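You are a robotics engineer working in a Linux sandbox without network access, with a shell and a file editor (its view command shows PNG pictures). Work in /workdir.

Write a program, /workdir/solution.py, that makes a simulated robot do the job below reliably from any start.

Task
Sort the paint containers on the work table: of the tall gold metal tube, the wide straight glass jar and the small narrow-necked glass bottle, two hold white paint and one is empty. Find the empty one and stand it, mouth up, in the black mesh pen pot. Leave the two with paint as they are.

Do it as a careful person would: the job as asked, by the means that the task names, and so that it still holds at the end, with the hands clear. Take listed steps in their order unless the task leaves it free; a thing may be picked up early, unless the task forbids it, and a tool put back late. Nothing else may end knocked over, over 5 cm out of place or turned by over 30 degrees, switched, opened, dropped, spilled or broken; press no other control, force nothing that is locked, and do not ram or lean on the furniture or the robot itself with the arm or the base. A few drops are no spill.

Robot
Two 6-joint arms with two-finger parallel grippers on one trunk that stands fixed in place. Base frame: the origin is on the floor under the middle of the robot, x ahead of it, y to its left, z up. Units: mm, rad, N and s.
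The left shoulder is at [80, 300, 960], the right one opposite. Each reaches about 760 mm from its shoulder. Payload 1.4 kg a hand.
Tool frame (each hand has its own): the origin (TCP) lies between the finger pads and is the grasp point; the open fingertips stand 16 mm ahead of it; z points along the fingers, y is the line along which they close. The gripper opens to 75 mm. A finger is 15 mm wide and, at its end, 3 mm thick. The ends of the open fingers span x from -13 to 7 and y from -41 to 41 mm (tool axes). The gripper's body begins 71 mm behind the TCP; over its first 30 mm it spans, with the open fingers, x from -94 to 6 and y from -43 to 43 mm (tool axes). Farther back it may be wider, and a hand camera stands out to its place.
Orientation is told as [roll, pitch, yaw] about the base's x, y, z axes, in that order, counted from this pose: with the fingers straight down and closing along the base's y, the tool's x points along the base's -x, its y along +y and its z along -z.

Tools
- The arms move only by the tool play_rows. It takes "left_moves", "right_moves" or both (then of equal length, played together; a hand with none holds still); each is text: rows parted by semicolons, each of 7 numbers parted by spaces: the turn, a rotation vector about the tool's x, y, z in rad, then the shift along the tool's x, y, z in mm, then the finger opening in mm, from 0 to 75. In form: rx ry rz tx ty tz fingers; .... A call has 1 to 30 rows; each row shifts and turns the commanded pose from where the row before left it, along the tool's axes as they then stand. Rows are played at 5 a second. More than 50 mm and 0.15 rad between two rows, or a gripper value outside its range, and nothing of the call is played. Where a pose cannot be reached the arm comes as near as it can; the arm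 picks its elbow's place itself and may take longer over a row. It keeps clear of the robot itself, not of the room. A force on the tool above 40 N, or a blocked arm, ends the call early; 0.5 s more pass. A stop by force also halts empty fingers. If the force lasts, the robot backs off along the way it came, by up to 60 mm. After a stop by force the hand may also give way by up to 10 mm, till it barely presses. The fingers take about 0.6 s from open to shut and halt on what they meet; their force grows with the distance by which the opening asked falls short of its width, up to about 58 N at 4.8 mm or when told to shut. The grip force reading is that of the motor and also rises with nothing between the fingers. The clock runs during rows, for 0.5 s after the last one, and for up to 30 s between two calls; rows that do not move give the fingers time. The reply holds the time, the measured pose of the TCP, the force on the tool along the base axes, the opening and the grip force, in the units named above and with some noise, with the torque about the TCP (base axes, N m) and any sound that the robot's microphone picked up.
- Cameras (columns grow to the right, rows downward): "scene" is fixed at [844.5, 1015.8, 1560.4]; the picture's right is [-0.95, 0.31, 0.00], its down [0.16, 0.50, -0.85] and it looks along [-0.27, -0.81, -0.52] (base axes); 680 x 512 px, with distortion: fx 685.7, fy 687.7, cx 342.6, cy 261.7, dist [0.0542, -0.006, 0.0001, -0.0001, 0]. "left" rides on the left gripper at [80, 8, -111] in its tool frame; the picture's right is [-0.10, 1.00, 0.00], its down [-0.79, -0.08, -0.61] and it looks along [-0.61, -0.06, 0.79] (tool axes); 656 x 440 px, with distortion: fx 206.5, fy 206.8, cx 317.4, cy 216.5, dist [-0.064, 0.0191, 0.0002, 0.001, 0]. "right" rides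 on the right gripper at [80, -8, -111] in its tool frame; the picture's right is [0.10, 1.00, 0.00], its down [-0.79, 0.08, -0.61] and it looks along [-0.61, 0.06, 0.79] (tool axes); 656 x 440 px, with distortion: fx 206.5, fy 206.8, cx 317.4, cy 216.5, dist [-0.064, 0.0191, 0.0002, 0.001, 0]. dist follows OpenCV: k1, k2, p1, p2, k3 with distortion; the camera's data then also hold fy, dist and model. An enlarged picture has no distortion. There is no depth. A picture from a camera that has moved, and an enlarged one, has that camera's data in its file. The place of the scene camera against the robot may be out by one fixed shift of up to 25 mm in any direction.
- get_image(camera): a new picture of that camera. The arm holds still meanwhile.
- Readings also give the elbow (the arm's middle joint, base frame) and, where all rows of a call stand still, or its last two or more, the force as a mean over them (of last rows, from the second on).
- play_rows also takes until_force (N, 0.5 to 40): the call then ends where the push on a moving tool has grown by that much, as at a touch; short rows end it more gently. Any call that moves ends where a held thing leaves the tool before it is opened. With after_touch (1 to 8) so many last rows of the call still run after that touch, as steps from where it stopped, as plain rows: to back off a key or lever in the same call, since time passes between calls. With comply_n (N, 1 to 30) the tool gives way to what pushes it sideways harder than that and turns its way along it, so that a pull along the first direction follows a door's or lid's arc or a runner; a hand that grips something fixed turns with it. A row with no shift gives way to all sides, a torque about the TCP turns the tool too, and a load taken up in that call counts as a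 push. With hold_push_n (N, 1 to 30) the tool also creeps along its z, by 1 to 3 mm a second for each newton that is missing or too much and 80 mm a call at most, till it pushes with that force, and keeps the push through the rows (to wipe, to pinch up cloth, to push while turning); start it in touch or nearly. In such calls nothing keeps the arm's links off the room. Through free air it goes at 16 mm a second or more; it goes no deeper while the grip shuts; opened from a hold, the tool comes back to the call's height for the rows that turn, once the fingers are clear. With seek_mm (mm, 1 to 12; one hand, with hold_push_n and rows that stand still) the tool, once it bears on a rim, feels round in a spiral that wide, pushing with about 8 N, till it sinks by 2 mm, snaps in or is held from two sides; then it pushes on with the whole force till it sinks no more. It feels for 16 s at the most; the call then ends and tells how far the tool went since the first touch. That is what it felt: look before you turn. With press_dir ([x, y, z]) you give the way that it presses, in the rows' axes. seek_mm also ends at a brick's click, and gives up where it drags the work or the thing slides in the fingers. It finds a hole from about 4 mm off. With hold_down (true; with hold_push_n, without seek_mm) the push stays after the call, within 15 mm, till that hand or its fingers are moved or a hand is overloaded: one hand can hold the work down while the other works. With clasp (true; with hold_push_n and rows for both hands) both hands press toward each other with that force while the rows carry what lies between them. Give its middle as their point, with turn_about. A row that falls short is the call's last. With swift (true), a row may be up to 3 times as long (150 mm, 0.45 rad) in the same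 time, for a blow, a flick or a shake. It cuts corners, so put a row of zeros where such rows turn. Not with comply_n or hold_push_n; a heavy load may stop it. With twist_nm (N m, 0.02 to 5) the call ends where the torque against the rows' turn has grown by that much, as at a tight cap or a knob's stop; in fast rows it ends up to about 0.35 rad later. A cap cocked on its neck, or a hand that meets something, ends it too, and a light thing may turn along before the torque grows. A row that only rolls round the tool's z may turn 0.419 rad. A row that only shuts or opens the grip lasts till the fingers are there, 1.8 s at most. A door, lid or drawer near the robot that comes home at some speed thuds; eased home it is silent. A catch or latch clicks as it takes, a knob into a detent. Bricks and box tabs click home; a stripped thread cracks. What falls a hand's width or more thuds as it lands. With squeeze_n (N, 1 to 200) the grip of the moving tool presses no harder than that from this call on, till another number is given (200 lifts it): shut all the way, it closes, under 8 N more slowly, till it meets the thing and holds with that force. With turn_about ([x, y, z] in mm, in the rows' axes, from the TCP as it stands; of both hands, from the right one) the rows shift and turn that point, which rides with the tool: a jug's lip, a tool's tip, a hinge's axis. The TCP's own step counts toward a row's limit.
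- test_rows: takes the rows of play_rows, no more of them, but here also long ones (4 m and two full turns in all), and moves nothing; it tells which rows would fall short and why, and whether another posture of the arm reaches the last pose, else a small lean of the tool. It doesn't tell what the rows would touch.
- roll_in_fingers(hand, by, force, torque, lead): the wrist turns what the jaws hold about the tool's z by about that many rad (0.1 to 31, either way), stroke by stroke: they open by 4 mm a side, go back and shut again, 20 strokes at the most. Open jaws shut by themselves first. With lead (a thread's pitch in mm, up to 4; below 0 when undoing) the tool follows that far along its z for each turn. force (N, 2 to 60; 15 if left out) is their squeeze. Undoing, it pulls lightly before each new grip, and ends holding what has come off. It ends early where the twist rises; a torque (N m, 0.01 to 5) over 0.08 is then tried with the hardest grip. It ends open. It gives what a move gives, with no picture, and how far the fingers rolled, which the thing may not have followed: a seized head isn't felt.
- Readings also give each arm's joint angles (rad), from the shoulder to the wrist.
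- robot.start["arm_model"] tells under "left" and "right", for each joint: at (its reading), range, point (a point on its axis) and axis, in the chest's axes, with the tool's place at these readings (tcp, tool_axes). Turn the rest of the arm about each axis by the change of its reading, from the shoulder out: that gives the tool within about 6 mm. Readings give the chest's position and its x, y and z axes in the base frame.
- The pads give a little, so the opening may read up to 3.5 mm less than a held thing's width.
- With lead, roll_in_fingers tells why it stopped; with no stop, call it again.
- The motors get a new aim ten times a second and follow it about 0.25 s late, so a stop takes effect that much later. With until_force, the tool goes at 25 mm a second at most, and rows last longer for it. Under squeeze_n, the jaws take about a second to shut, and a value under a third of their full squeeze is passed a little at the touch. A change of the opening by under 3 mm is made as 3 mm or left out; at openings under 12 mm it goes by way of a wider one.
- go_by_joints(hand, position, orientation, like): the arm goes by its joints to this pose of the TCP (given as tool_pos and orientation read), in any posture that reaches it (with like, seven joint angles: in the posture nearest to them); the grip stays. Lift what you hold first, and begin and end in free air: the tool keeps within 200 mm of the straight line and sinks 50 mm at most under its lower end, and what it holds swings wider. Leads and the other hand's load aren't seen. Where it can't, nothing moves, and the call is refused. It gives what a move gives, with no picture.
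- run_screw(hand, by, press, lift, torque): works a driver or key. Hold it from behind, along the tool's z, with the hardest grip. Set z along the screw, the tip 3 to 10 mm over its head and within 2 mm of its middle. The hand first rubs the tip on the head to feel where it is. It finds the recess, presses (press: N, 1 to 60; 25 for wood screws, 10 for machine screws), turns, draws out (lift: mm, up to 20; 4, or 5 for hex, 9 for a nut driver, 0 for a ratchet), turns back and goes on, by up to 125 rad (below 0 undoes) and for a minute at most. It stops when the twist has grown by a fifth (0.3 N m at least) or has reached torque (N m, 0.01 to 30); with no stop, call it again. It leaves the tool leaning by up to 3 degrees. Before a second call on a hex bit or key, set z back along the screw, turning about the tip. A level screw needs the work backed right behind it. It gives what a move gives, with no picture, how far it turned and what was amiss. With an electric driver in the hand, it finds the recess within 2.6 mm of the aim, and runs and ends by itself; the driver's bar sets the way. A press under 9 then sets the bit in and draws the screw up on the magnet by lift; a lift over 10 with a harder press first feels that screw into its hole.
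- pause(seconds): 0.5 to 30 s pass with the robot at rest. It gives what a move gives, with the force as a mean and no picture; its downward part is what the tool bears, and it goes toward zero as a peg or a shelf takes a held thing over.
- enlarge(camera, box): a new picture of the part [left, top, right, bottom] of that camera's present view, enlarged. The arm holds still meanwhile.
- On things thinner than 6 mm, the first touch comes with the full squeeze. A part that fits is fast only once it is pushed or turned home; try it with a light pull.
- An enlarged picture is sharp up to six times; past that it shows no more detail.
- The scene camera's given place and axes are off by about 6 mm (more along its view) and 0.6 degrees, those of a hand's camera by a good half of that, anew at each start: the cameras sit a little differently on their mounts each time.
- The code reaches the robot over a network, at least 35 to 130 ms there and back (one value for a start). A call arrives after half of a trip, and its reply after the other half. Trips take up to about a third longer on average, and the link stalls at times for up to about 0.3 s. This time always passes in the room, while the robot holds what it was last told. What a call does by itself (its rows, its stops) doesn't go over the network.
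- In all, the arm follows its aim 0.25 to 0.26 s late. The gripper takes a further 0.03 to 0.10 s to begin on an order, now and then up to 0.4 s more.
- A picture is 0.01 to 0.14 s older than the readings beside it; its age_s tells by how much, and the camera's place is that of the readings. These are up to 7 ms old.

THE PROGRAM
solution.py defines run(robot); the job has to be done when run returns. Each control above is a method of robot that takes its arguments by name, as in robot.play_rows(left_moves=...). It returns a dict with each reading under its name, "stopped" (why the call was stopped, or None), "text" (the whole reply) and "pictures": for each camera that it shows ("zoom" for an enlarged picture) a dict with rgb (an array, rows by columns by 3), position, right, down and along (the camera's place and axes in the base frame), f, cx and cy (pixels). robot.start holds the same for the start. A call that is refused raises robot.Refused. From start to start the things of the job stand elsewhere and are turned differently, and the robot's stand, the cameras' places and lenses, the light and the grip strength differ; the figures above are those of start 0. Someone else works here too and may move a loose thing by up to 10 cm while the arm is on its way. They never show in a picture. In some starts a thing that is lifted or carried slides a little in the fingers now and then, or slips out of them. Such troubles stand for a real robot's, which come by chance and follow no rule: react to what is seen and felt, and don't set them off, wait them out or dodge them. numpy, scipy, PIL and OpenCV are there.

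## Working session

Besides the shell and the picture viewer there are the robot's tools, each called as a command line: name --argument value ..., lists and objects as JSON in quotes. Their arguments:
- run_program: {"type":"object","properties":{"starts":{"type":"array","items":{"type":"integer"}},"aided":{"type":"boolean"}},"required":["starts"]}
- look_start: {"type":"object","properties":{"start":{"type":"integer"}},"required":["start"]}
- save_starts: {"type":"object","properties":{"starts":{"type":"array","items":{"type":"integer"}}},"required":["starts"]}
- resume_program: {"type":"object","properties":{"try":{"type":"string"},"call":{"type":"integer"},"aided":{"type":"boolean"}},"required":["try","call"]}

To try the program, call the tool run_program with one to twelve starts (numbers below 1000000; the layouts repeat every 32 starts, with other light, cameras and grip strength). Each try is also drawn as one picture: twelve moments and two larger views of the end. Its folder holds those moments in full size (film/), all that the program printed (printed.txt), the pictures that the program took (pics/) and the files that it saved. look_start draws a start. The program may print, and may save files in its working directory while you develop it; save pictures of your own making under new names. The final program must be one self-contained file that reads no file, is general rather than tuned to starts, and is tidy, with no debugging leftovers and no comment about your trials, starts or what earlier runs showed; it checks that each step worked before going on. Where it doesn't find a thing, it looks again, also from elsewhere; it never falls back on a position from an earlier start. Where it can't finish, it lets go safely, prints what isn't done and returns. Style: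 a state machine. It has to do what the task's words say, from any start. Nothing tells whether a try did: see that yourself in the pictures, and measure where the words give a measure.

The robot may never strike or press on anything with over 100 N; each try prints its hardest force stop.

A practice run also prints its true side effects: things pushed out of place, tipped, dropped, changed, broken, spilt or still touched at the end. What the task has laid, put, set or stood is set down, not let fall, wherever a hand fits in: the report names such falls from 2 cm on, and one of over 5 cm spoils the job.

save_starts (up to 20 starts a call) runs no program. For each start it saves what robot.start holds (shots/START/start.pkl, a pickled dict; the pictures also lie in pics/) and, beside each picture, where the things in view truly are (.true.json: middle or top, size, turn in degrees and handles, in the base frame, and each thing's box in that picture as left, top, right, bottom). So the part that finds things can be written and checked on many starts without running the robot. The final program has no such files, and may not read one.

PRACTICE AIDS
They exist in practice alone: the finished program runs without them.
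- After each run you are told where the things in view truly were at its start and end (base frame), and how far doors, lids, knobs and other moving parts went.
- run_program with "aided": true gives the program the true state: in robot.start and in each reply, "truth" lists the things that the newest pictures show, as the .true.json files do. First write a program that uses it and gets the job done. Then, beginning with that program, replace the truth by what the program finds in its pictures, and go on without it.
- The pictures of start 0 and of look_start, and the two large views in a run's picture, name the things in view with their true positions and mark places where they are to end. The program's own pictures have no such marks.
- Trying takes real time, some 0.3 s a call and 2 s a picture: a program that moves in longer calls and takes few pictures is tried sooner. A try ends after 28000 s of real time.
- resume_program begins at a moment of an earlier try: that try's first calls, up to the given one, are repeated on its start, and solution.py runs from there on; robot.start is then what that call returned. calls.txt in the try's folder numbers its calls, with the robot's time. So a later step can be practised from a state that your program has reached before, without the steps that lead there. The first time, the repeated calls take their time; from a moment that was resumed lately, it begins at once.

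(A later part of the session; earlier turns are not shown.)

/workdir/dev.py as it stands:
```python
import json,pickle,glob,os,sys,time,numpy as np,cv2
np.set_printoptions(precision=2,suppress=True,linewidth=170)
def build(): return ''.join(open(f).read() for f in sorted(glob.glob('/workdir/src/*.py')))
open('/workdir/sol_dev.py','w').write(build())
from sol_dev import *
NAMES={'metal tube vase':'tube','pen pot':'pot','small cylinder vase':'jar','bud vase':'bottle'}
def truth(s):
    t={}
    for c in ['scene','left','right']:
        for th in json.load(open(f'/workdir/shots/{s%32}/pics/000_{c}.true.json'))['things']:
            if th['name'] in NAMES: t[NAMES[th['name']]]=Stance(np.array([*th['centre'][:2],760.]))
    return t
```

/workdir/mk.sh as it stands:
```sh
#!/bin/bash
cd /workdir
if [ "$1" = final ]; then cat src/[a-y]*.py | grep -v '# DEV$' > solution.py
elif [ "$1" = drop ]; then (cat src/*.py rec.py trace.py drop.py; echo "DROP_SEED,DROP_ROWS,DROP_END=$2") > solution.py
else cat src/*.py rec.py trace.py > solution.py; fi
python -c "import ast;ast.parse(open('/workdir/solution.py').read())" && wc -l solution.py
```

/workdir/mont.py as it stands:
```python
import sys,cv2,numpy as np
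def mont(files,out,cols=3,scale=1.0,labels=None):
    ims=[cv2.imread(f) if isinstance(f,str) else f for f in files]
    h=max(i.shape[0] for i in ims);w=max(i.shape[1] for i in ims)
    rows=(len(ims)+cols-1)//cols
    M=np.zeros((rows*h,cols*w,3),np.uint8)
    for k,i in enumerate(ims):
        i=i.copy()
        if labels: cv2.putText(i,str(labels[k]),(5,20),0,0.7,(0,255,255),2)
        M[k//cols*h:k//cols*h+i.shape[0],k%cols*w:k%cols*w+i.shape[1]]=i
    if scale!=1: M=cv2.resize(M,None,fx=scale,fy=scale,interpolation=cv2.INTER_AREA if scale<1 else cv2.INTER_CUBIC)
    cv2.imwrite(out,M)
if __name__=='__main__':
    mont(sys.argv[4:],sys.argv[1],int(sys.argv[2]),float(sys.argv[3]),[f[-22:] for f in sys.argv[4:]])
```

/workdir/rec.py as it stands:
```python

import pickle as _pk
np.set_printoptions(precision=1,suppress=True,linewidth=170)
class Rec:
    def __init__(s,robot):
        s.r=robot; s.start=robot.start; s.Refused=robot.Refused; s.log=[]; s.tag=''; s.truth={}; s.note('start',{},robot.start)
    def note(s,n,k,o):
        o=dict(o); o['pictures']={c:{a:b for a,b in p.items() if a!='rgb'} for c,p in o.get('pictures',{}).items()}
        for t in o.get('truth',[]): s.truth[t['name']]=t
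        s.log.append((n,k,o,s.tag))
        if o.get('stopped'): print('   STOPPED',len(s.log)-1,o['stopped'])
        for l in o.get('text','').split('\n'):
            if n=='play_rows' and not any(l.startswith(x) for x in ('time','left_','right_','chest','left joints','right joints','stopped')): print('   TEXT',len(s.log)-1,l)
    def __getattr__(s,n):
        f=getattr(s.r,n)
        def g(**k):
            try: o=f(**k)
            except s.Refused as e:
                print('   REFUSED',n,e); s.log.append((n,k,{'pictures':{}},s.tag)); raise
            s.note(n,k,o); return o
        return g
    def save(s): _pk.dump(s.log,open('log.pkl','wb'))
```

run_program --starts '[124,125,126,127,128,129,130,131,132,133,134,135]'

```text
start 124: the program ran to its end; ended at 65 s after 74 calls; force stops 0; side effects: none; picture: runs/020_start124/film.png
truly, at the start (base frame, mm): metal tube vase middle [702.0, 125.0, 865.0], turned 82.0 degrees; pen pot middle [635.0, -34.0, 809.0], turned 67.0 degrees; bud vase middle [507.0, -165.0, 835.0], turned 143.0 degrees; small cylinder vase middle [515.0, 115.0, 837.0], turned 178.0 degrees; stapler arm middle [600.0, -251.0, 801.0], turned to -0.0 degrees (shut 0.0, open 9.0); stapler middle [600.0, -250.0, 776.0], turned -96.0 degrees; tape dispenser middle [690.0, -250.0, 796.0], turned -80.0 degrees; message card middle [670.0, 220.0, 760.0], its own corners [[729.0, 264.0, 760.0], [603.0, 251.0, 760.0], [611.0, 176.0, 760.0], [737.0, 189.0, 760.0]], 100% lying open; small spray bottle middle [830.0, -270.0, 872.0], turned -180.0 degrees
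truly, at the end (base frame, mm): metal tube vase middle [639.0, -40.0, 869.0], turned 98.0 degrees; pen pot middle [635.0, -34.0, 809.0], turned 67.0 degrees; bud vase middle [507.0, -165.0, 835.0], turned 143.0 degrees; small cylinder vase middle [515.0, 115.0, 837.0], turned 178.0 degrees; stapler arm middle [600.0, -251.0, 801.0], turned to -0.0 degrees (shut 0.0, open 9.0); stapler middle [600.0, -250.0, 776.0], turned -96.0 degrees; tape dispenser middle [690.0, -250.0, 796.0], turned -80.0 degrees; ball of twine middle [810.0, -120.0, 795.0], turned -90.0 degrees; small spray bottle middle [830.0, -270.0, 872.0], turned -180.0 degrees; small spray bottle trigger middle [861.0, -270.0, 940.0], turned to -0.0 degrees (shut 0.0, open 20.0); message card middle [670.0, 220.0, 760.0], its own corners [[729.0, 264.0, 760.0], [603.0, 251.0, 760.0], [611.0, 176.0, 760.0], [737.0, 189.0, 760.0]], 100% lying open
truly, parts that move: stapler arm turns from 0 (shut) to 9 (open) degrees: -0 at the start, -0 to -0 on the way, -0 at the end; small spray bottle trigger turns from 0 (shut) to 20 (open) degrees: -0 at the start, -0 to -0 on the way, -0 at the end
Done: the empty tube stands mouth up in the pen pot.

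start 125: the program ran to its end; ended at 64 s after 64 calls; force stops 0; side effects: none; picture: runs/020_start125/film.png
truly, at the start (base frame, mm): metal tube vase middle [493.0, 24.0, 865.0], turned 134.0 degrees; pen pot middle [593.0, -10.0, 809.0], turned -110.0 degrees; bud vase middle [493.0, -184.0, 835.0], turned -26.0 degrees; small cylinder vase middle [518.0, 188.0, 837.0], turned 16.0 degrees; stapler arm middle [650.0, -251.0, 801.0], turned to -0.0 degrees (shut 0.0, open 9.0); stapler middle [650.0, -250.0, 776.0], turned -96.0 degrees; message card middle [720.0, 220.0, 760.0], its own corners [[779.0, 264.0, 760.0], [653.0, 251.0, 760.0], [661.0, 176.0, 760.0], [787.0, 189.0, 760.0]], 100% lying open; tape dispenser middle [740.0, -250.0, 796.0], turned -80.0 degrees
truly, at the end (base frame, mm): metal tube vase middle [600.0, -11.0, 869.0], turned 126.0 degrees; pen pot middle [593.0, -10.0, 809.0], turned -110.0 degrees; bud vase middle [493.0, -184.0, 835.0], turned -26.0 degrees; small cylinder vase middle [518.0, 188.0, 837.0], turned 16.0 degrees; stapler arm middle [650.0, -251.0, 801.0], turned to -0.0 degrees (shut 0.0, open 9.0); stapler middle [650.0, -250.0, 776.0], turned -96.0 degrees; tape dispenser middle [740.0, -250.0, 796.0], turned -80.0 degrees
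truly, parts that move: stapler arm turns from 0 (shut) to 9 (open) degrees: -0 at the start, -0 to -0 on the way, -0 at the end; small spray bottle trigger turns from 0 (shut) to 20 (open) degrees: -0 at the start, -0 to -0 on the way, -0 at the end
Done: the empty tube stands mouth up in the pen pot.

start 126: the program ran to its end; ended at 79 s after 91 calls; force stops 0; side effects: none; picture: runs/020_start126/film.png
truly, at the start (base frame, mm): metal tube vase middle [514.0, 240.0, 865.0], turned 172.0 degrees; pen pot middle [627.0, -55.0, 809.0], turned -155.0 degrees; bud vase middle [509.0, 50.0, 835.0], turned 35.0 degrees; small cylinder vase middle [541.0, 365.0, 837.0], turned 115.0 degrees; stapler arm middle [650.0, -201.0, 801.0], turned to -0.0 degrees (shut 0.0, open 9.0); stapler middle [650.0, -200.0, 776.0], turned -96.0 degrees; tape dispenser middle [740.0, -200.0, 796.0], turned -80.0 degrees; message card middle [720.0, 270.0, 760.0], its own corners [[779.0, 314.0, 760.0], [653.0, 301.0, 760.0], [661.0, 226.0, 760.0], [787.0, 239.0, 760.0]], 100% lying open
truly, at the end (base frame, mm): metal tube vase middle [633.0, -55.0, 869.0], turned 136.0 degrees; pen pot middle [627.0, -55.0, 809.0], turned -155.0 degrees; bud vase middle [509.0, 50.0, 835.0], turned 35.0 degrees; small cylinder vase middle [541.0, 365.0, 837.0], turned 115.0 degrees; stapler arm middle [650.0, -201.0, 801.0], turned to -0.0 degrees (shut 0.0, open 9.0); stapler middle [650.0, -200.0, 776.0], turned -96.0 degrees
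truly, parts that move: stapler arm turns from 0 (shut) to 9 (open) degrees: -0 at the start, -0 to -0 on the way, -0 at the end; small spray bottle trigger turns from 0 (shut) to 20 (open) degrees: -0 at the start, -0 to -0 on the way, -0 at the end
Done: the empty tube stands mouth up in the pen pot.

start 127: the program ran to its end; ended at 65 s after 73 calls; force stops 0; side effects: none; picture: runs/020_start127/film.png
truly, at the start (base frame, mm): metal tube vase middle [649.0, 31.0, 865.0], turned 82.0 degrees; pen pot middle [565.0, -71.0, 809.0], turned 1.0 degrees; bud vase middle [505.0, -193.0, 835.0], turned 120.0 degrees; small cylinder vase middle [577.0, 193.0, 837.0], turned -7.0 degrees; stapler arm middle [650.0, -251.0, 801.0], turned to -0.0 degrees (shut 0.0, open 9.0); stapler middle [650.0, -250.0, 776.0], turned -96.0 degrees; message card middle [720.0, 220.0, 760.0], its own corners [[779.0, 264.0, 760.0], [653.0, 251.0, 760.0], [661.0, 176.0, 760.0], [787.0, 189.0, 760.0]], 100% lying open; tape dispenser middle [740.0, -250.0, 796.0], turned -80.0 degrees
truly, at the end (base frame, mm): metal tube vase middle [570.0, -74.0, 869.0], turned 52.0 degrees; pen pot middle [565.0, -71.0, 809.0], turned 1.0 degrees; bud vase middle [505.0, -193.0, 835.0], turned 120.0 degrees; small cylinder vase middle [577.0, 193.0, 837.0], turned -7.0 degrees
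truly, parts that move: stapler arm turns from 0 (shut) to 9 (open) degrees: -0 at the start, -0 to -0 on the way, -0 at the end; small spray bottle trigger turns from 0 (shut) to 20 (open) degrees: -0 at the start, -0 to -0 on the way, -0 at the end
Done: the empty tube stands mouth up in the pen pot.

start 128: the program ran to its end; ended at 61 s after 70 calls; force stops 0; side effects: none; picture: runs/020_start128/film.png
truly, at the start (base frame, mm): metal tube vase middle [702.0, 143.0, 865.0], turned 58.0 degrees; pen pot middle [653.0, 15.0, 809.0], turned 17.0 degrees; bud vase middle [551.0, -195.0, 835.0], turned 14.0 degrees; small cylinder vase middle [502.0, 331.0, 837.0], turned 0.0 degrees; stapler arm middle [650.0, -201.0, 801.0], turned to -0.0 degrees (shut 0.0, open 9.0); stapler middle [650.0, -200.0, 776.0], turned -96.0 degrees; message card middle [720.0, 270.0, 760.0], its own corners [[779.0, 314.0, 760.0], [653.0, 301.0, 760.0], [661.0, 226.0, 760.0], [787.0, 239.0, 760.0]], 100% lying open; tape dispenser middle [740.0, -200.0, 796.0], turned -80.0 degrees
truly, at the end (base frame, mm): metal tube vase middle [657.0, 14.0, 869.0], turned 48.0 degrees; pen pot middle [653.0, 15.0, 809.0], turned 17.0 degrees; bud vase middle [551.0, -195.0, 835.0], turned 14.0 degrees; small cylinder vase middle [502.0, 331.0, 837.0], turned 0.0 degrees; stapler arm middle [650.0, -201.0, 801.0], turned to -0.0 degrees (shut 0.0, open 9.0); stapler middle [650.0, -200.0, 776.0], turned -96.0 degrees; tape dispenser middle [740.0, -200.0, 796.0], turned -80.0 degrees; ball of twine middle [860.0, -70.0, 795.0], turned -90.0 degrees
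truly, parts that move: stapler arm turns from 0 (shut) to 9 (open) degrees: -0 at the start, -0 to -0 on the way, -0 at the end; small spray bottle trigger turns from 0 (shut) to 20 (open) degrees: -0 at the start, -0 to -0 on the way, -0 at the end
Done: the empty tube stands mouth up in the pen pot.

start 129: the program ran to its end; ended at 68 s after 73 calls; force stops 0; side effects: none; picture: runs/020_start129/film.png
truly, at the start (base frame, mm): metal tube vase middle [668.0, 86.0, 865.0], turned -173.0 degrees; pen pot middle [637.0, -123.0, 809.0], turned 90.0 degrees; bud vase middle [487.0, -109.0, 835.0], turned -80.0 degrees; small cylinder vase middle [542.0, 118.0, 837.0], turned 167.0 degrees; stapler arm middle [600.0, -301.0, 801.0], turned to -0.0 degrees (shut 0.0, open 9.0); stapler middle [600.0, -300.0, 776.0], turned -96.0 degrees; tape dispenser middle [690.0, -300.0, 796.0], turned -80.0 degrees; message card middle [670.0, 170.0, 760.0], its own corners [[729.0, 214.0, 760.0], [603.0, 201.0, 760.0], [611.0, 126.0, 760.0], [737.0, 139.0, 760.0]], 100% lying open; small spray bottle middle [830.0, -320.0, 872.0], turned -180.0 degrees; ball of twine middle [810.0, -170.0, 795.0], turned -90.0 degrees
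truly, at the end (base frame, mm): metal tube vase middle [645.0, -126.0, 869.0], turned -162.0 degrees; pen pot middle [637.0, -123.0, 809.0], turned 90.0 degrees; bud vase middle [487.0, -109.0, 835.0], turned -80.0 degrees; small cylinder vase middle [542.0, 118.0, 837.0], turned 167.0 degrees; stapler arm middle [600.0, -301.0, 801.0], turned to -0.0 degrees (shut 0.0, open 9.0); stapler middle [600.0, -300.0, 776.0], turned -96.0 degrees; tape dispenser middle [690.0, -300.0, 796.0], turned -80.0 degrees; small spray bottle middle [830.0, -320.0, 872.0], turned -180.0 degrees; ball of twine middle [810.0, -170.0, 795.0], turned -90.0 degrees; small spray bottle trigger middle [861.0, -320.0, 940.0], turned to -0.0 degrees (shut 0.0, open 20.0); message card middle [670.0, 170.0, 760.0], its own corners [[729.0, 214.0, 760.0], [603.0, 201.0, 760.0], [611.0, 126.0, 760.0], [737.0, 139.0, 760.0]], 100% lying open
truly, parts that move: stapler arm turns from 0 (shut) to 9 (open) degrees: -0 at the start, -0 to -0 on the way, -0 at the end; small spray bottle trigger turns from 0 (shut) to 20 (open) degrees: -0 at the start, -0 to -0 on the way, -0 at the end
Done: the empty tube stands mouth up in the pen pot.

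start 130: the program ran to its end; ended at 64 s after 71 calls; force stops 0; side effects: none; picture: runs/020_start130/film.png
truly, at the start (base frame, mm): metal tube vase middle [581.0, 75.0, 865.0], turned 175.0 degrees; pen pot middle [729.0, 31.0, 809.0], turned 148.0 degrees; bud vase middle [485.0, -120.0, 835.0], turned 55.0 degrees; small cylinder vase middle [589.0, 295.0, 837.0], turned -34.0 degrees; stapler arm middle [650.0, -201.0, 801.0], turned to -0.0 degrees (shut 0.0, open 9.0); stapler middle [650.0, -200.0, 776.0], turned -96.0 degrees; message card middle [720.0, 270.0, 760.0], its own corners [[779.0, 314.0, 760.0], [653.0, 301.0, 760.0], [661.0, 226.0, 760.0], [787.0, 239.0, 760.0]], 100% lying open; tape dispenser middle [740.0, -200.0, 796.0], turned -80.0 degrees
truly, at the end (base frame, mm): metal tube vase middle [738.0, 28.0, 869.0], turned 178.0 degrees; pen pot middle [729.0, 31.0, 809.0], turned 148.0 degrees; bud vase middle [485.0, -120.0, 835.0], turned 55.0 degrees; small cylinder vase middle [589.0, 295.0, 837.0], turned -34.0 degrees; stapler arm middle [650.0, -201.0, 801.0], turned to -0.0 degrees (shut 0.0, open 9.0); stapler middle [650.0, -200.0, 776.0], turned -96.0 degrees; tape dispenser middle [740.0, -200.0, 796.0], turned -80.0 degrees; ball of twine middle [860.0, -70.0, 795.0], turned -90.0 degrees
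truly, parts that move: stapler arm turns from 0 (shut) to 9 (open) degrees: -0 at the start, -0 to -0 on the way, -0 at the end; small spray bottle trigger turns from 0 (shut) to 20 (open) degrees: -0 at the start, -0 to -0 on the way, -0 at the end
Done: the empty tube stands mouth up in the pen pot.

start 131: the program ran to its end; ended at 65 s after 68 calls; force stops 0; side effects: none; picture: runs/020_start131/film.png
truly, at the start (base frame, mm): metal tube vase middle [528.0, 123.0, 865.0], turned -85.0 degrees; pen pot middle [619.0, -17.0, 809.0], turned -4.0 degrees; bud vase middle [490.0, 21.0, 835.0], turned -55.0 degrees; small cylinder vase middle [536.0, 313.0, 837.0], turned -93.0 degrees; stapler arm middle [650.0, -201.0, 801.0], turned to -0.0 degrees (shut 0.0, open 9.0); stapler middle [650.0, -200.0, 776.0], turned -96.0 degrees; message card middle [720.0, 270.0, 760.0], its own corners [[779.0, 314.0, 760.0], [653.0, 301.0, 760.0], [661.0, 226.0, 760.0], [787.0, 239.0, 760.0]], 100% lying open; tape dispenser middle [740.0, -200.0, 796.0], turned -80.0 degrees
truly, at the end (base frame, mm): metal tube vase middle [629.0, -22.0, 869.0], turned -81.0 degrees; pen pot middle [619.0, -17.0, 809.0], turned -4.0 degrees; bud vase middle [490.0, 21.0, 835.0], turned -55.0 degrees; small cylinder vase middle [536.0, 313.0, 837.0], turned -93.0 degrees; stapler arm middle [650.0, -201.0, 801.0], turned to -0.0 degrees (shut 0.0, open 9.0); stapler middle [650.0, -200.0, 776.0], turned -96.0 degrees; tape dispenser middle [740.0, -200.0, 796.0], turned -80.0 degrees
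truly, parts that move: stapler arm turns from 0 (shut) to 9 (open) degrees: -0 at the start, -0 to -0 on the way, -0 at the end; small spray bottle trigger turns from 0 (shut) to 20 (open) degrees: -0 at the start, -0 to -0 on the way, -0 at the end
Done: the empty tube stands mouth up in the pen pot.

start 132: the program ran to its end; ended at 60 s after 69 calls; force stops 0; side effects: none; picture: runs/020_start132/film.png
truly, at the start (base frame, mm): metal tube vase middle [493.0, 95.0, 865.0], turned -56.0 degrees; pen pot middle [609.0, 25.0, 809.0], turned 140.0 degrees; bud vase middle [493.0, -19.0, 835.0], turned 21.0 degrees; small cylinder vase middle [560.0, 230.0, 837.0], turned 42.0 degrees; stapler arm middle [650.0, -301.0, 801.0], turned to -0.0 degrees (shut 0.0, open 9.0); stapler middle [650.0, -300.0, 776.0], turned -96.0 degrees; tape dispenser middle [740.0, -300.0, 796.0], turned -80.0 degrees; message card middle [720.0, 170.0, 760.0], its own corners [[779.0, 214.0, 760.0], [653.0, 201.0, 760.0], [661.0, 126.0, 760.0], [787.0, 139.0, 760.0]], 100% lying open
truly, at the end (base frame, mm): metal tube vase middle [616.0, 22.0, 869.0], turned -25.0 degrees; pen pot middle [609.0, 25.0, 809.0], turned 140.0 degrees; bud vase middle [493.0, -19.0, 835.0], turned 21.0 degrees; small cylinder vase middle [560.0, 230.0, 837.0], turned 42.0 degrees; stapler arm middle [650.0, -301.0, 801.0], turned to -0.0 degrees (shut 0.0, open 9.0); stapler middle [650.0, -300.0, 776.0], turned -96.0 degrees; tape dispenser middle [740.0, -300.0, 796.0], turned -80.0 degrees; ball of twine middle [860.0, -170.0, 795.0], turned -90.0 degrees; small spray bottle middle [880.0, -320.0, 872.0], turned -180.0 degrees; small spray bottle trigger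 middle [911.0, -320.0, 940.0], turned to -0.0 degrees (shut 0.0, open 20.0)
truly, parts that move: stapler arm turns from 0 (shut) to 9 (open) degrees: -0 at the start, -0 to -0 on the way, -0 at the end; small spray bottle trigger turns from 0 (shut) to 20 (open) degrees: -0 at the start, -0 to -0 on the way, -0 at the end
Done: the empty tube stands mouth up in the pen pot.

start 133: the program ran to its end; ended at 162 s after 192 calls; force stops 0; side effects: none; picture: runs/020_start133/film.png
truly, at the start (base frame, mm): metal tube vase middle [696.0, -5.0, 865.0], turned 80.0 degrees; pen pot middle [702.0, -103.0, 809.0], turned -80.0 degrees; bud vase middle [530.0, -44.0, 835.0], turned -166.0 degrees; small cylinder vase middle [533.0, 67.0, 837.0], turned 175.0 degrees; stapler arm middle [650.0, -251.0, 801.0], turned to -0.0 degrees (shut 0.0, open 9.0); stapler middle [650.0, -250.0, 776.0], turned -96.0 degrees; message card middle [720.0, 220.0, 760.0], its own corners [[779.0, 264.0, 760.0], [653.0, 251.0, 760.0], [661.0, 176.0, 760.0], [787.0, 189.0, 760.0]], 100% lying open; tape dispenser middle [740.0, -250.0, 796.0], turned -80.0 degrees
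truly, at the end (base frame, mm): metal tube vase middle [706.0, -102.0, 869.0], turned 43.0 degrees; pen pot middle [702.0, -103.0, 809.0], turned -80.0 degrees; bud vase middle [530.0, -44.0, 835.0], turned -166.0 degrees; small cylinder vase middle [533.0, 67.0, 837.0], turned 175.0 degrees; stapler arm middle [650.0, -251.0, 801.0], turned to -0.0 degrees (shut 0.0, open 9.0); message card middle [720.0, 220.0, 760.0], its own corners [[779.0, 264.0, 760.0], [653.0, 251.0, 760.0], [661.0, 176.0, 760.0], [787.0, 189.0, 760.0]], 100% lying open; stapler middle [650.0, -250.0, 776.0], turned -96.0 degrees
truly, parts that move: stapler arm turns from 0 (shut) to 9 (open) degrees: -0 at the start, -0 to -0 on the way, -0 at the end; small spray bottle trigger turns from 0 (shut) to 20 (open) degrees: -0 at the start, -0 to -0 on the way, -0 at the end
Done: the empty tube stands mouth up in the pen pot.

start 134: the program ran to its end; ended at 70 s after 76 calls; force stops 0; side effects: none; picture: runs/020_start134/film.png
truly, at the start (base frame, mm): metal tube vase middle [581.0, 7.0, 865.0], turned 54.0 degrees; pen pot middle [714.0, -152.0, 809.0], turned 140.0 degrees; bud vase middle [545.0, -232.0, 835.0], turned -34.0 degrees; small cylinder vase middle [553.0, 199.0, 837.0], turned 20.0 degrees; stapler arm middle [700.0, -301.0, 801.0], turned to -0.0 degrees (shut 0.0, open 9.0); stapler middle [700.0, -300.0, 776.0], turned -96.0 degrees; tape dispenser middle [790.0, -300.0, 796.0], turned -80.0 degrees; message card middle [770.0, 170.0, 760.0], its own corners [[829.0, 214.0, 760.0], [703.0, 201.0, 760.0], [711.0, 126.0, 760.0], [837.0, 139.0, 760.0]], 100% lying open
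truly, at the end (base frame, mm): metal tube vase middle [725.0, -153.0, 869.0], turned 17.0 degrees; pen pot middle [714.0, -152.0, 809.0], turned 140.0 degrees; bud vase middle [545.0, -232.0, 835.0], turned -34.0 degrees; small cylinder vase middle [553.0, 199.0, 837.0], turned 20.0 degrees; stapler arm middle [700.0, -301.0, 801.0], turned to -0.0 degrees (shut 0.0, open 9.0)
truly, parts that move: stapler arm turns from 0 (shut) to 9 (open) degrees: -0 at the start, -0 to -0 on the way, -0 at the end; small spray bottle trigger turns from 0 (shut) to 20 (open) degrees: -0 at the start, -0 to -0 on the way, -0 at the end
Done: the empty tube stands mouth up in the pen pot.

start 135: the program ran to its end; ended at 64 s after 71 calls; force stops 0; side effects: none; picture: runs/020_start135/film.png
truly, at the start (base frame, mm): metal tube vase middle [536.0, -68.0, 865.0], turned -128.0 degrees; pen pot middle [735.0, -45.0, 809.0], turned 75.0 degrees; bud vase middle [564.0, -250.0, 835.0], turned -172.0 degrees; small cylinder vase middle [563.0, 283.0, 837.0], turned 92.0 degrees; stapler arm middle [650.0, -301.0, 801.0], turned to -0.0 degrees (shut 0.0, open 9.0); stapler middle [650.0, -300.0, 776.0], turned -96.0 degrees; tape dispenser middle [740.0, -300.0, 796.0], turned -80.0 degrees; message card middle [720.0, 170.0, 760.0], its own corners [[779.0, 214.0, 760.0], [653.0, 201.0, 760.0], [661.0, 126.0, 760.0], [787.0, 139.0, 760.0]], 100% lying open
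truly, at the end (base frame, mm): metal tube vase middle [742.0, -45.0, 869.0], turned -114.0 degrees; pen pot middle [735.0, -45.0, 809.0], turned 75.0 degrees; bud vase middle [564.0, -250.0, 835.0], turned -172.0 degrees; small cylinder vase middle [563.0, 283.0, 837.0], turned 92.0 degrees; message card middle [720.0, 170.0, 760.0], its own corners [[779.0, 214.0, 760.0], [653.0, 201.0, 760.0], [661.0, 126.0, 760.0], [787.0, 139.0, 760.0]], 100% lying open; stapler arm middle [650.0, -301.0, 801.0], turned to -0.0 degrees (shut 0.0, open 9.0); stapler middle [650.0, -300.0, 776.0], turned -96.0 degrees
truly, parts that move: stapler arm turns from 0 (shut) to 9 (open) degrees: -0 at the start, -0 to -0 on the way, -0 at the end; small spray bottle trigger turns from 0 (shut) to 20 (open) degrees: -0 at the start, -0 to -0 on the way, -0 at the end
Done: the empty tube stands mouth up in the pen pot.
```

View /workdir/runs/020_start133/film.png

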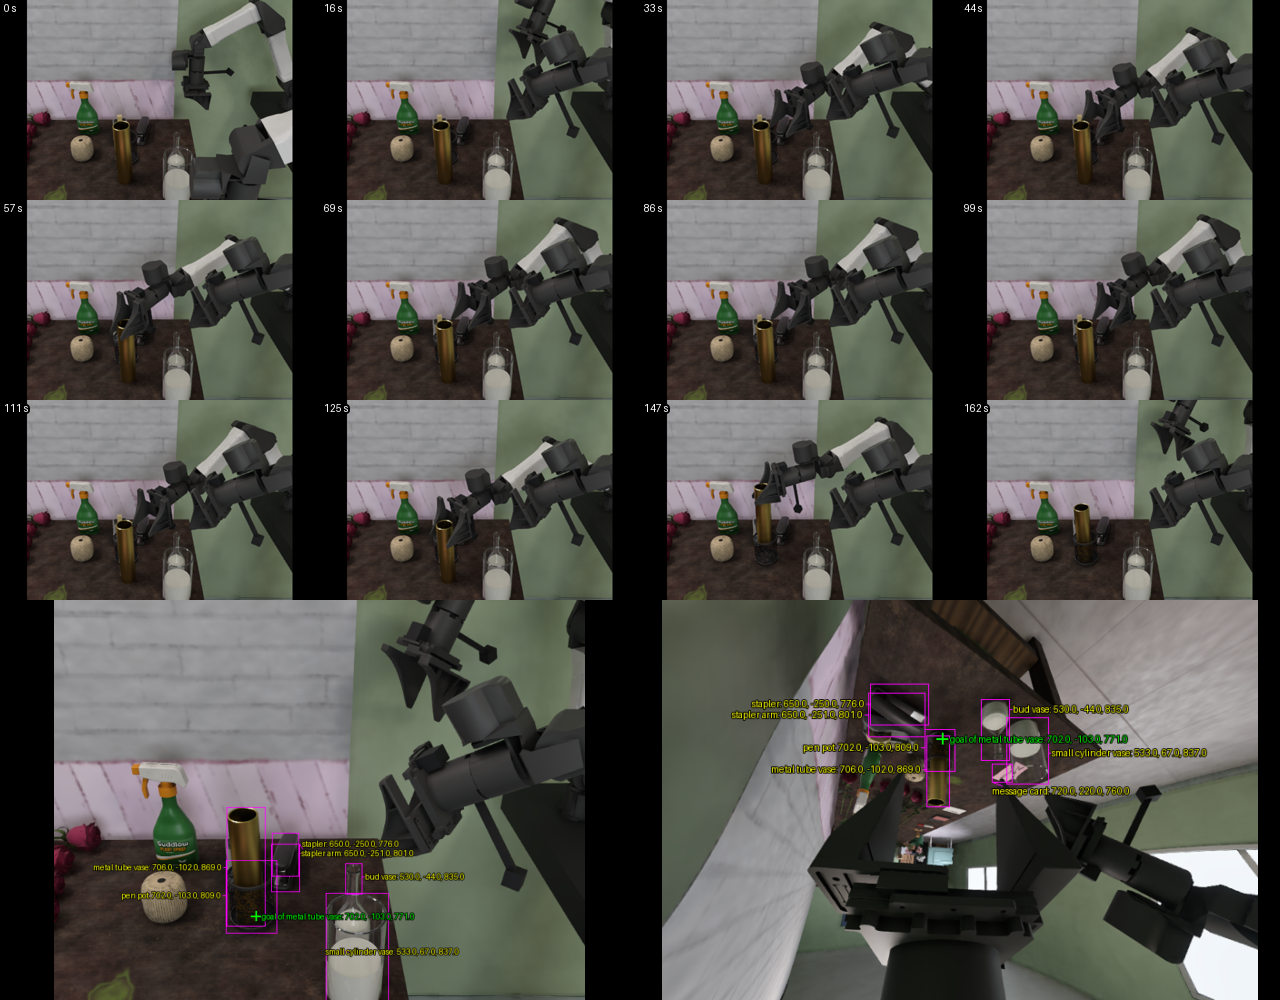

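```bash
cd /workdir && cat runs/020_start133/printed.txt; python - <<'EOF'
from PIL import Image, ImageDraw
def sheet(d, names, out, h=330):
    ims=[]
    for n in names:
        im=Image.open(f"{d}/pics/{n}_zoom.png").convert("RGB"); im=im.resize((int(im.width*h/im.height),h))
        ImageDraw.Draw(im).text((4,4),n,fill=(255,255,0)); ims.append(im)
    W=1500; x=y=0; S=Image.new("RGB",(W,h*4))
    for im in ims:
        if x+im.width>W: x=0;y+=h
        S.paste(im,(x,y)); x+=im.width+4
    S.crop((0,0,W,y+h)).save(out)
sheet("runs/019_start114",["028","029","035","036","037","064","065","072","073","074"],"/tmp/s114.png")
EOF
cat rep.py | head -40; ls runs/020_start133/pics | grep png | tr '\n' ' '
```

```text
Done: the empty tube stands mouth up in the pen pot.
"""replay the belief on a recorded run: rep.py [-v] [-s L1,L2] runs"""
from dev import *
import sol_dev
from showlog import pose_of
from mont import mont
def Q(d): return ''.join('%s%d'%(k[0],min(9,10*x)) for k,x in d.items()) or '-'
def draw(im,v,n,st,col=(0,255,0)):
    P,N=outline(n,st,v.eye,5)
    off,cl,ins=find_edges(v,LOOKS[n][0],P,N,4)
    px,i=v.project(P)
    for p,k,c,h in zip(px,i,cl,v.hides(P)):
        if k: cv2.circle(im,(int(p[0]*16),int(p[1]*16)),16,(255,120,0) if h else col if c>.3 else (0,0,255),-1,cv2.LINE_AA,4)
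def events(run):
    L=pickle.load(open(f'/workdir/runs/{run}/log.pkl','rb'));rd=dict(L[0][2]);T={}
    files=sorted(f for f in glob.glob(f'/workdir/runs/{run}/pics/*.png') if not os.path.basename(f).startswith('000'))
    group=[];fing=dict.fromkeys(HANDS,75.)
    for i,(n,k,o,tag) in enumerate(L):
        if group and (n!='enlarge' or k['camera'] in [g[0] for g in group] or tag!=gtag): yield 'look',gtag,i-1,group,dict(T);group=[]
        rd.update({a:b for a,b in o.items() if a.startswith(('left_','right_'))})
        for t in o.get('truth',[]):
            if t['name'] in NAMES: T[NAMES[t['name']]]=t
        if i==0: yield 'start',tag,0,o,T;continue
        for c,p in o['pictures'].items():
            f=files.pop(0);assert f.endswith(c+'.png')
            if n=='enlarge': group.append((k['camera'],p,f));gtag=tag
        if n=='play_rows' and 'time' in o:
            for h in HANDS:
                if h+'_moves' in k:
                    g=float(k[h+'_moves'].split()[-1]);yield 'move',tag,i,(h,pose_of(rd,h),fing[h],g,rd[h+'_opening']),T;fing[h]=g
    if group: yield 'look',gtag,len(L)-1,group,dict(T)
def pic_of(p,f):
    p=dict(p);p['rgb']=cv2.imread(f)[:,:,::-1].copy();return p
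def replay(run,verbose=False,show=(),hook=None,upto=999):
    tab={};ims=[];lab=[];nl=0;out=[];worst={};places=[];tt=0
    sol_dev.NOTE3=lambda n,foot,new,old: (out.append('   PLACE %s %s %s was %s'%(n,foot.round(),Q(new),Q(old))),nl and places.append('L%d:%s %s<%s'%(nl,n[0],Q(new),Q(old))))
    for kind,tag,i,d,T in events(run):
        if kind=='start': B=Belief({'scene':Lens(pic_of(d['pictures']['scene'],f'/workdir/runs/{run}/pics/000_scene.png')).given,**{h:pose_of(d,h) for h in HANDS}})
        if kind=='move':
            h,pose,f0,f1,op=d
            if f0==0 and f1>0 and B.holder:
000_left.png 000_right.png 000_scene.png 006_zoom.png 007_zoom.png 008_zoom.png 012_zoom.png 013_zoom.png 014_zoom.png 016_zoom.png 017_zoom.png 019_zoom.png 021_zoom.png 022_zoom.png 023_zoom.png 026_zoom.png 027_zoom.png 031_zoom.png 032_zoom.png 034_zoom.png 035_zoom.png 040_zoom.png 041_zoom.png 042_zoom.png 046_zoom.png 047_zoom.png 048_zoom.png 050_zoom.png 051_zoom.png 055_zoom.png 056_zoom.png 058_zoom.png 059_zoom.png 066_zoom.png 067_zoom.png 068_zoom.png 079_zoom.png 080_zoom.png 081_zoom.png 085_zoom.png 086_zoom.png 087_zoom.png 090_zoom.png 091_zoom.png 094_zoom.png 095_zoom.png 100_zoom.png 101_zoom.png 102_zoom.png 105_zoom.png 106_zoom.png 107_zoom.png 110_zoom.png 111_zoom.png 114_zoom.png 115_zoom.png 117_zoom.png 118_zoom.png 123_zoom.png 124_zoom.png 125_zoom.png 129_zoom.png 130_zoom.png 131_zoom.png 133_zoom.png 134_zoom.png 138_zoom.png 139_zoom.png 141_zoom.png 142_zoom.png 147_zoom.png 148_zoom.png 149_zoom.png 153_zoom.png 154_zoom.png 155_zoom.png 157_zoom.png 158_zoom.png 161_zoom.png 162_zoom.png 165_zoom.png 166_zoom.png 173_zoom.png 174_zoom.png 175_zoom.png 177_zoom.png 178_zoom.png 179_zoom.png 182_zoom.png 183_zoom.png 184_zoom.png 186_zoom.png 187_zoom.png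 188_zoom.png 189_zoom.png 190_zoom.png 191_zoom.png 194_zoom.png 195_zoom.png 196_zoom.png 200_zoom.png 201_zoom.png 202_zoom.png 205_zoom.png 206_zoom.png 207_zoom.png 214_zoom.png 215_zoom.png 216_zoom.png 
```

View /tmp/s114.png

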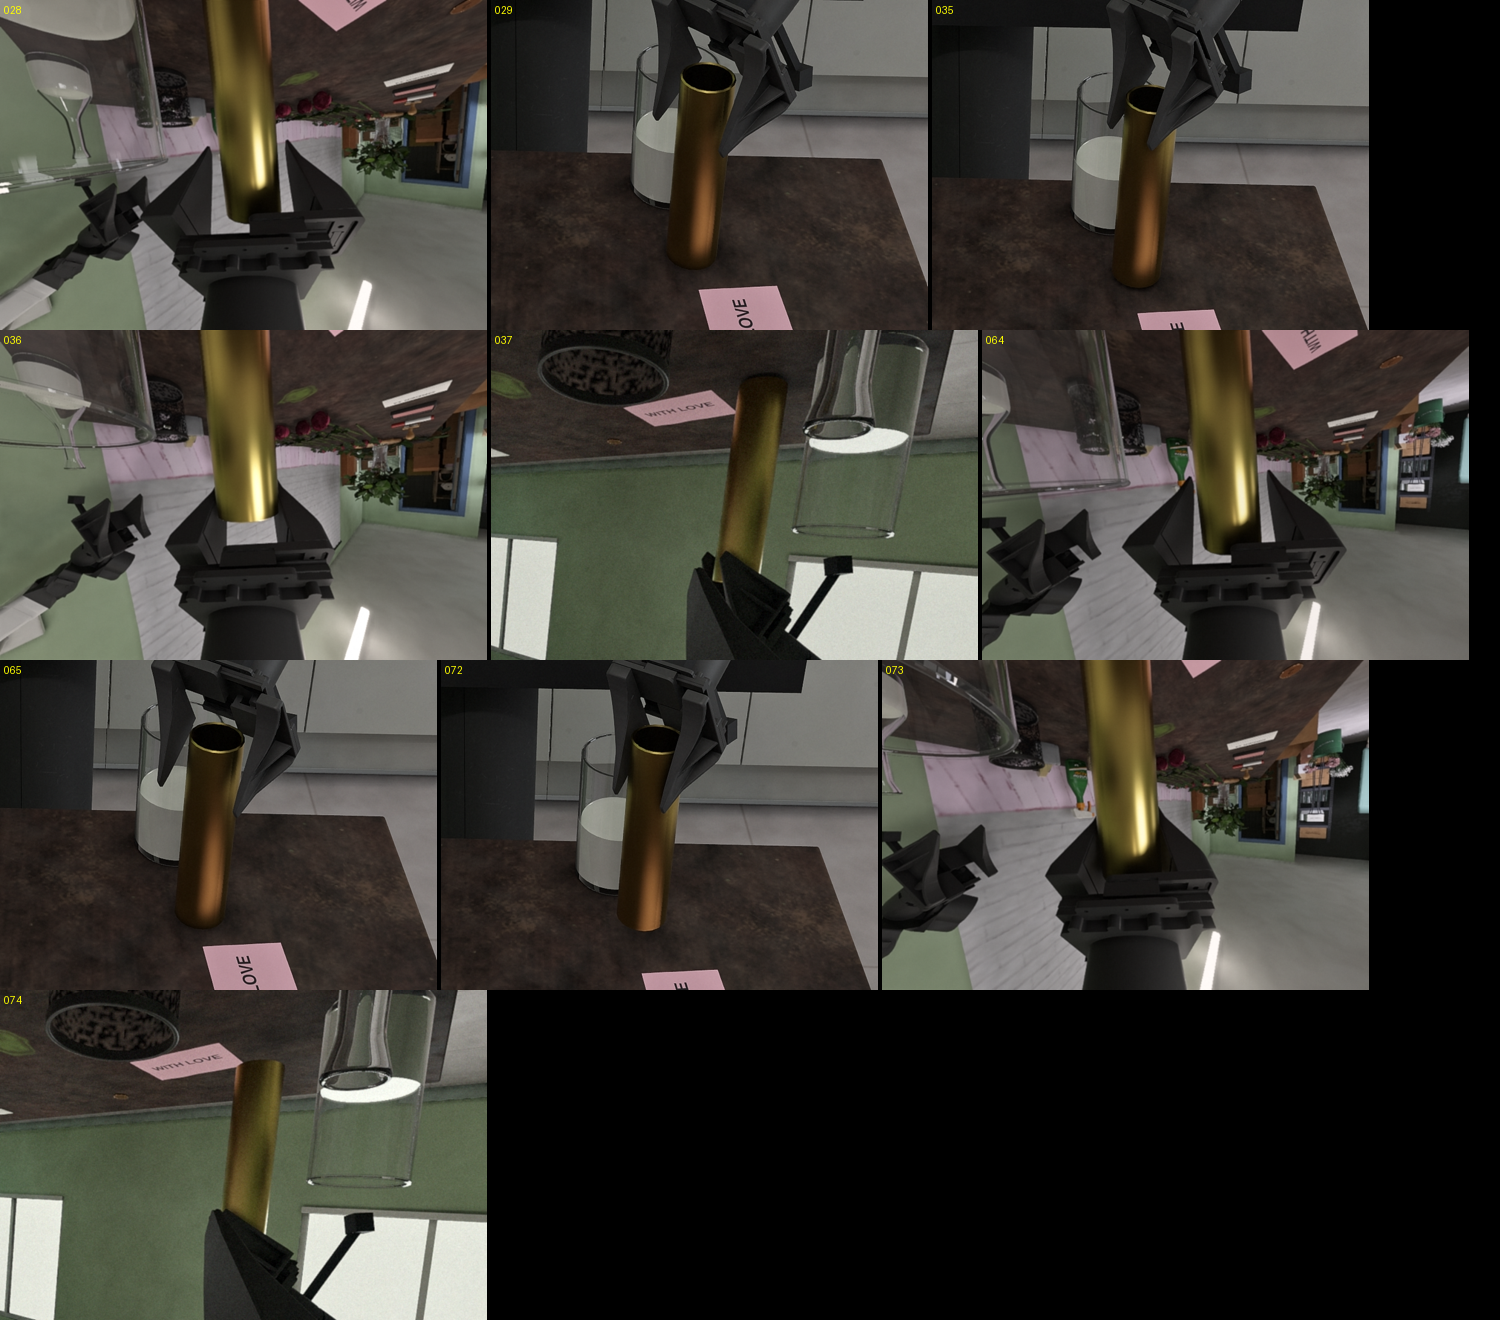

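```bash
cd /workdir && cat > sheet.py <<'EOF'
import sys
from PIL import Image, ImageDraw
d,out,h=sys.argv[1],sys.argv[2],int(sys.argv[3]); ims=[]
for n in sys.argv[4:]:
    im=Image.open(f"runs/{d}/pics/{n}_zoom.png").convert("RGB"); im=im.resize((int(im.width*h/im.height),h))
    ImageDraw.Draw(im).text((4,4),n,fill=(255,255,0)); ims.append(im)
W=1500; x=y=0; S=Image.new("RGB",(W,h*8))
for im in ims:
    if x+im.width>W: x=0;y+=h
    S.paste(im,(x,y)); x+=im.width+4
S.crop((0,0,W,y+h)).save(out)
EOF
python sheet.py 020_start133 /tmp/s133.png 240 026 027 031 032 034 035 050 055 058 059 066 068 090 094 095 110 114 117 133 138 141 157 161 165; cat trace.py | head -60; cat src/z_dev.py
```

```text
import builtins,time as _t,traceback
NAMES={'metal tube vase':'tube','pen pot':'pot','small cylinder vase':'jar','bud vase':'bottle'}
OUT=open('detail.txt','w');G={'n':0,'path':[],'rej':[],'looks':[]}
def SAY(*a): builtins.print(*a,file=OUT,flush=True)
def NOTE3(n,foot,new,old): SAY('   PLACE',n,foot.round(),Q(new),'was',Q(old))
def ENTER(job,state):
    G['path'].append(state.name[:3]);G['rec'].tag=state.name;p=job.plan
    SAY('==',state.name,'call',len(G['rec'].log)-1,'t',job.rig.readings['time'],*((p.hand,'h%.0f p%.0f lean %.0f'%(-(p.grip.foot+8*UP)@p.grip.axis,np.degrees(np.arcsin(-p.grip.axis[2])),p.placing.lean/DEG)) if p and state.name in('APPROACH','ALIGN') else ()))
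def LOOKED(rig,views,seen):
    B=rig.belief;T={NAMES[n]:t for n,t in G['rec'].truth.items() if n in NAMES};line='  L%d c%d'%(len(G['looks']),len(G['rec'].log)-1)
    for n,st in B.things.items():
        c=st.at(HEIGHT[n]/2);line+=' | %s %-6s %.0f %.0f'%(n[0],''.join('%s%d'%(k[0],min(9,10*x)) for k,x in seen[n].items()),*c[:2])
        if n in T: line+=' (%.0f %.0f)'%tuple((c-T[n]['centre'])[:2])
        if n=='tube':
            line+=' z%.0f t%.0f'%(st.foot[2]-TABLE,st.tilt/DEG)
            if n in T: line+=' (%.0f t%.0f)'%(c[2]-T[n]['centre'][2],T[n]['tilt'])
    if B.holder: line+=' ov %.0f'%dot(B.grip.at(210.),B.grip.axis)
    SAY(line)
    G['looks'].append(dict(call=len(G['rec'].log)-1,things={n:(s.foot,s.axis) for n,s in B.things.items()},views=[(v.camera,)+(lambda p:(p.pos,p.rot))(B.corrected(v.camera,v.given)) for v in views],tones=dict(rig.table_tones),balls=views[0].arm_balls if views else None,state=G['rec'].tag))
def run(robot):
    r=G['rec']=Rec(robot)
    try: Job(r).run()
    except Exception: print(traceback.format_exc()[-700:])
    finally:
        r.save();_pk.dump(G['looks'],open('looks.pkl','wb'));print(' '.join(G['path']))
def Q(d): return ''.join('%s%d'%(k[0],min(9,10*x)) for k,x in d.items()) or '-'
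def NOTE(*a): pass  # DEV
def NOTE2(*a): pass  # DEV
def NOTE3(*a): pass  # DEV
def LOOKED(*a): pass  # DEV
def ENTER(*a): pass  # DEV
def SAY(*a): pass  # DEV
```

View /tmp/s133.png

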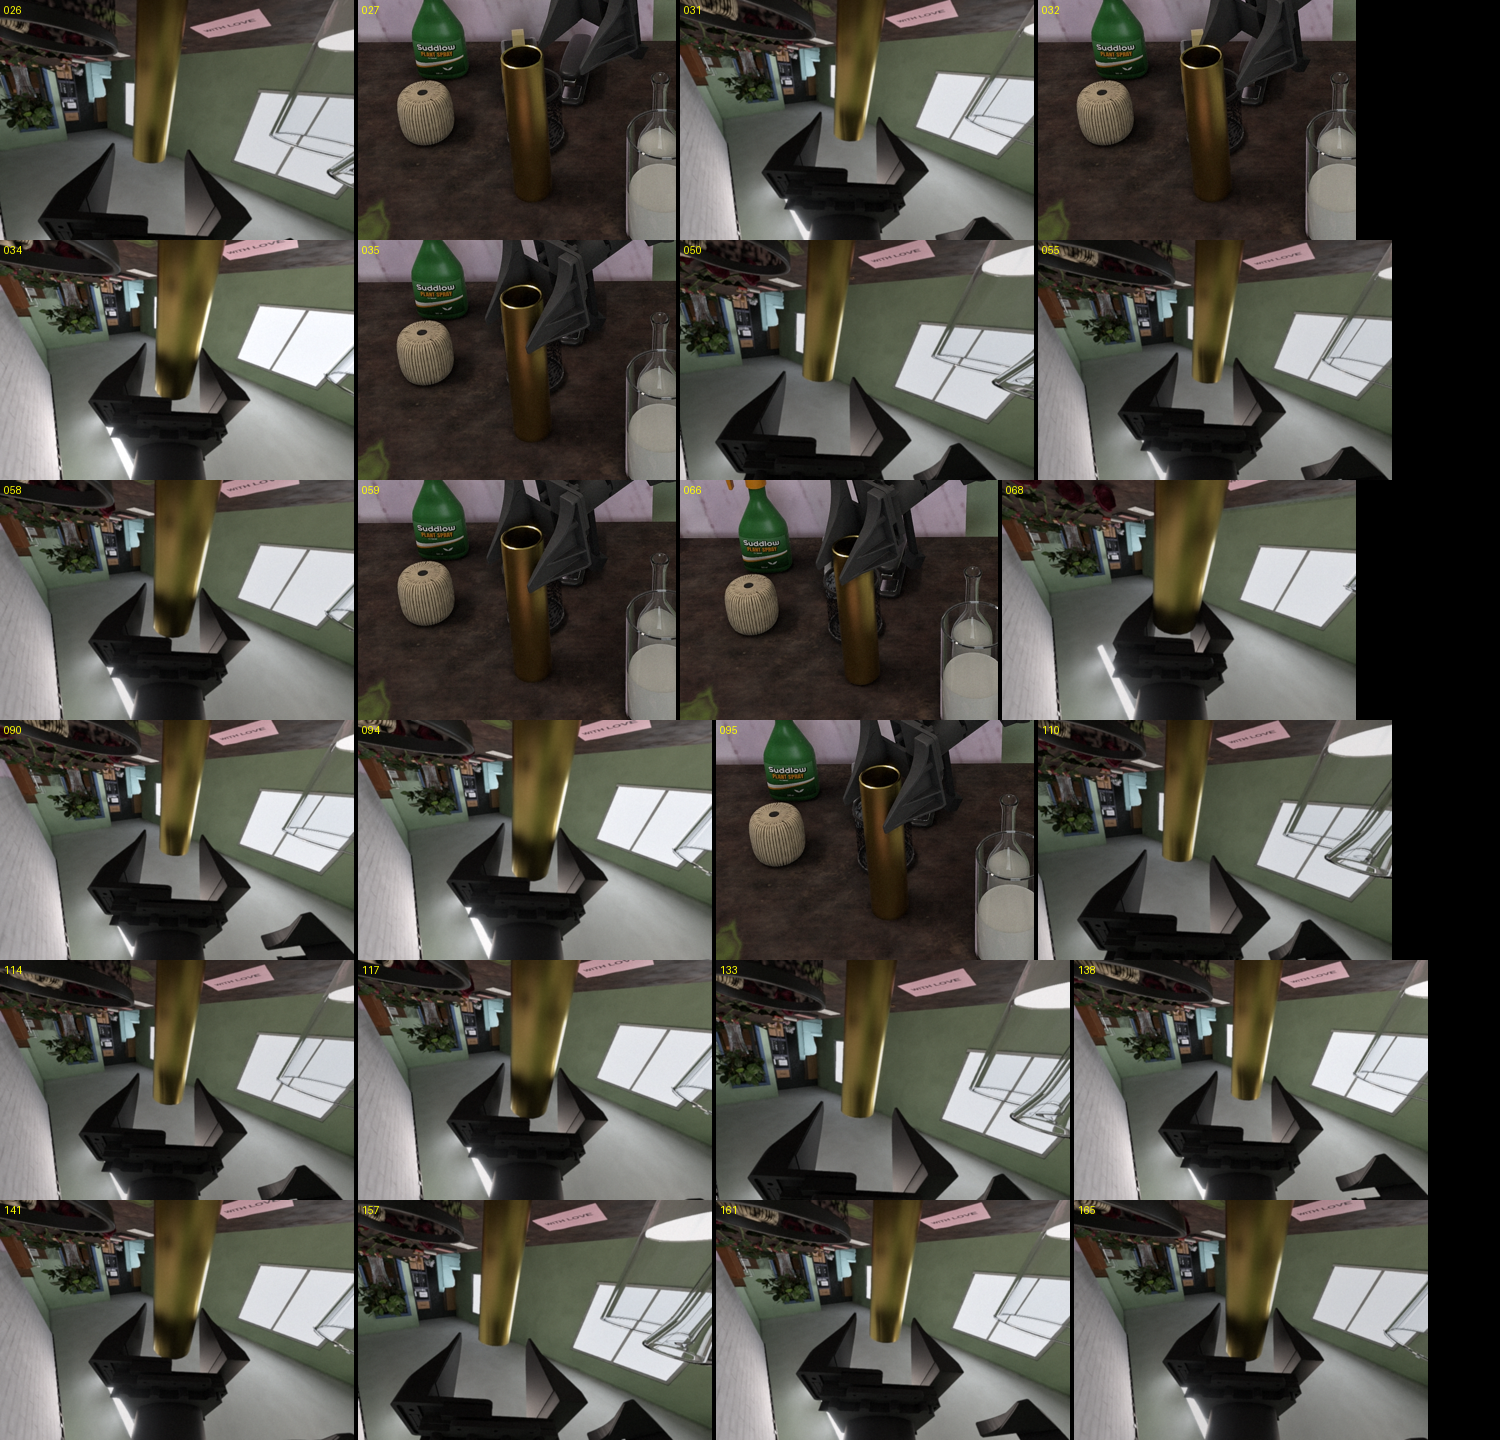

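```bash
cd /workdir && ./mk.sh
```

```text
1476 solution.py
```

run_program --starts '[133]' --aided true

```text
start 133: the program ran to its end; ended at 97 s after 117 calls; force stops 0; side effects: gold vase is still touched; picture: runs/021_start133/film.png
truly, at the start (base frame, mm): metal tube vase middle [696.0, -5.0, 865.0], turned 80.0 degrees; pen pot middle [702.0, -103.0, 809.0], turned -80.0 degrees; bud vase middle [530.0, -44.0, 835.0], turned -166.0 degrees; small cylinder vase middle [533.0, 67.0, 837.0], turned 175.0 degrees; stapler arm middle [650.0, -251.0, 801.0], turned to -0.0 degrees (shut 0.0, open 9.0); stapler middle [650.0, -250.0, 776.0], turned -96.0 degrees; message card middle [720.0, 220.0, 760.0], its own corners [[779.0, 264.0, 760.0], [653.0, 251.0, 760.0], [661.0, 176.0, 760.0], [787.0, 189.0, 760.0]], 100% lying open; tape dispenser middle [740.0, -250.0, 796.0], turned -80.0 degrees
truly, at the end (base frame, mm): metal tube vase middle [704.0, -97.0, 1008.0], turned 50.0 degrees; pen pot middle [702.0, -103.0, 809.0], turned -80.0 degrees; bud vase middle [530.0, -44.0, 835.0], turned -166.0 degrees; small cylinder vase middle [533.0, 67.0, 837.0], turned 175.0 degrees; small spray bottle trigger middle [911.0, -270.0, 940.0], turned to -0.0 degrees (shut 0.0, open 20.0); ball of twine middle [860.0, -120.0, 795.0], turned -90.0 degrees; stapler arm middle [650.0, -251.0, 801.0], turned to -0.0 degrees (shut 0.0, open 9.0); small spray bottle middle [880.0, -270.0, 872.0], turned -180.0 degrees; tape dispenser middle [740.0, -250.0, 796.0], turned -80.0 degrees; stapler middle [650.0, -250.0, 776.0], turned -96.0 degrees; message card middle [720.0, 220.0, 760.0], its own corners [[779.0, 264.0, 760.0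], [653.0, 251.0, 760.0], [661.0, 176.0, 760.0], [787.0, 189.0, 760.0]], 100% lying open
truly, parts that move: stapler arm turns from 0 (shut) to 9 (open) degrees: -0 at the start, -0 to -0 on the way, -0 at the end; small spray bottle trigger turns from 0 (shut) to 20 (open) degrees: -0 at the start, -0 to -0 on the way, -0 at the end
Traceback (most recent call last):
  File "solution.py", line 1472, in run
    try: Job(r).run()
         ~~~~~~~~~~^^
  File "solution.py", line 1075, in run
    state = getattr(self, state.value)()
  File "solution.py", line 1337, in align
    SAY("aside %.1f above %.0f doubt %.1f tilt %.1f" % (aside, above, doubt, norm(goal.axis - self.tube.axis) / DEG))  # DEV
                                                                      ^^^^^
NameError: name 'doubt' is not defined

RAI SUR PLA APP REA PLA APP PLA APP REA PLA APP PLA APP REA PLA APP PLA APP REA GRA LIF CAR ALI
```

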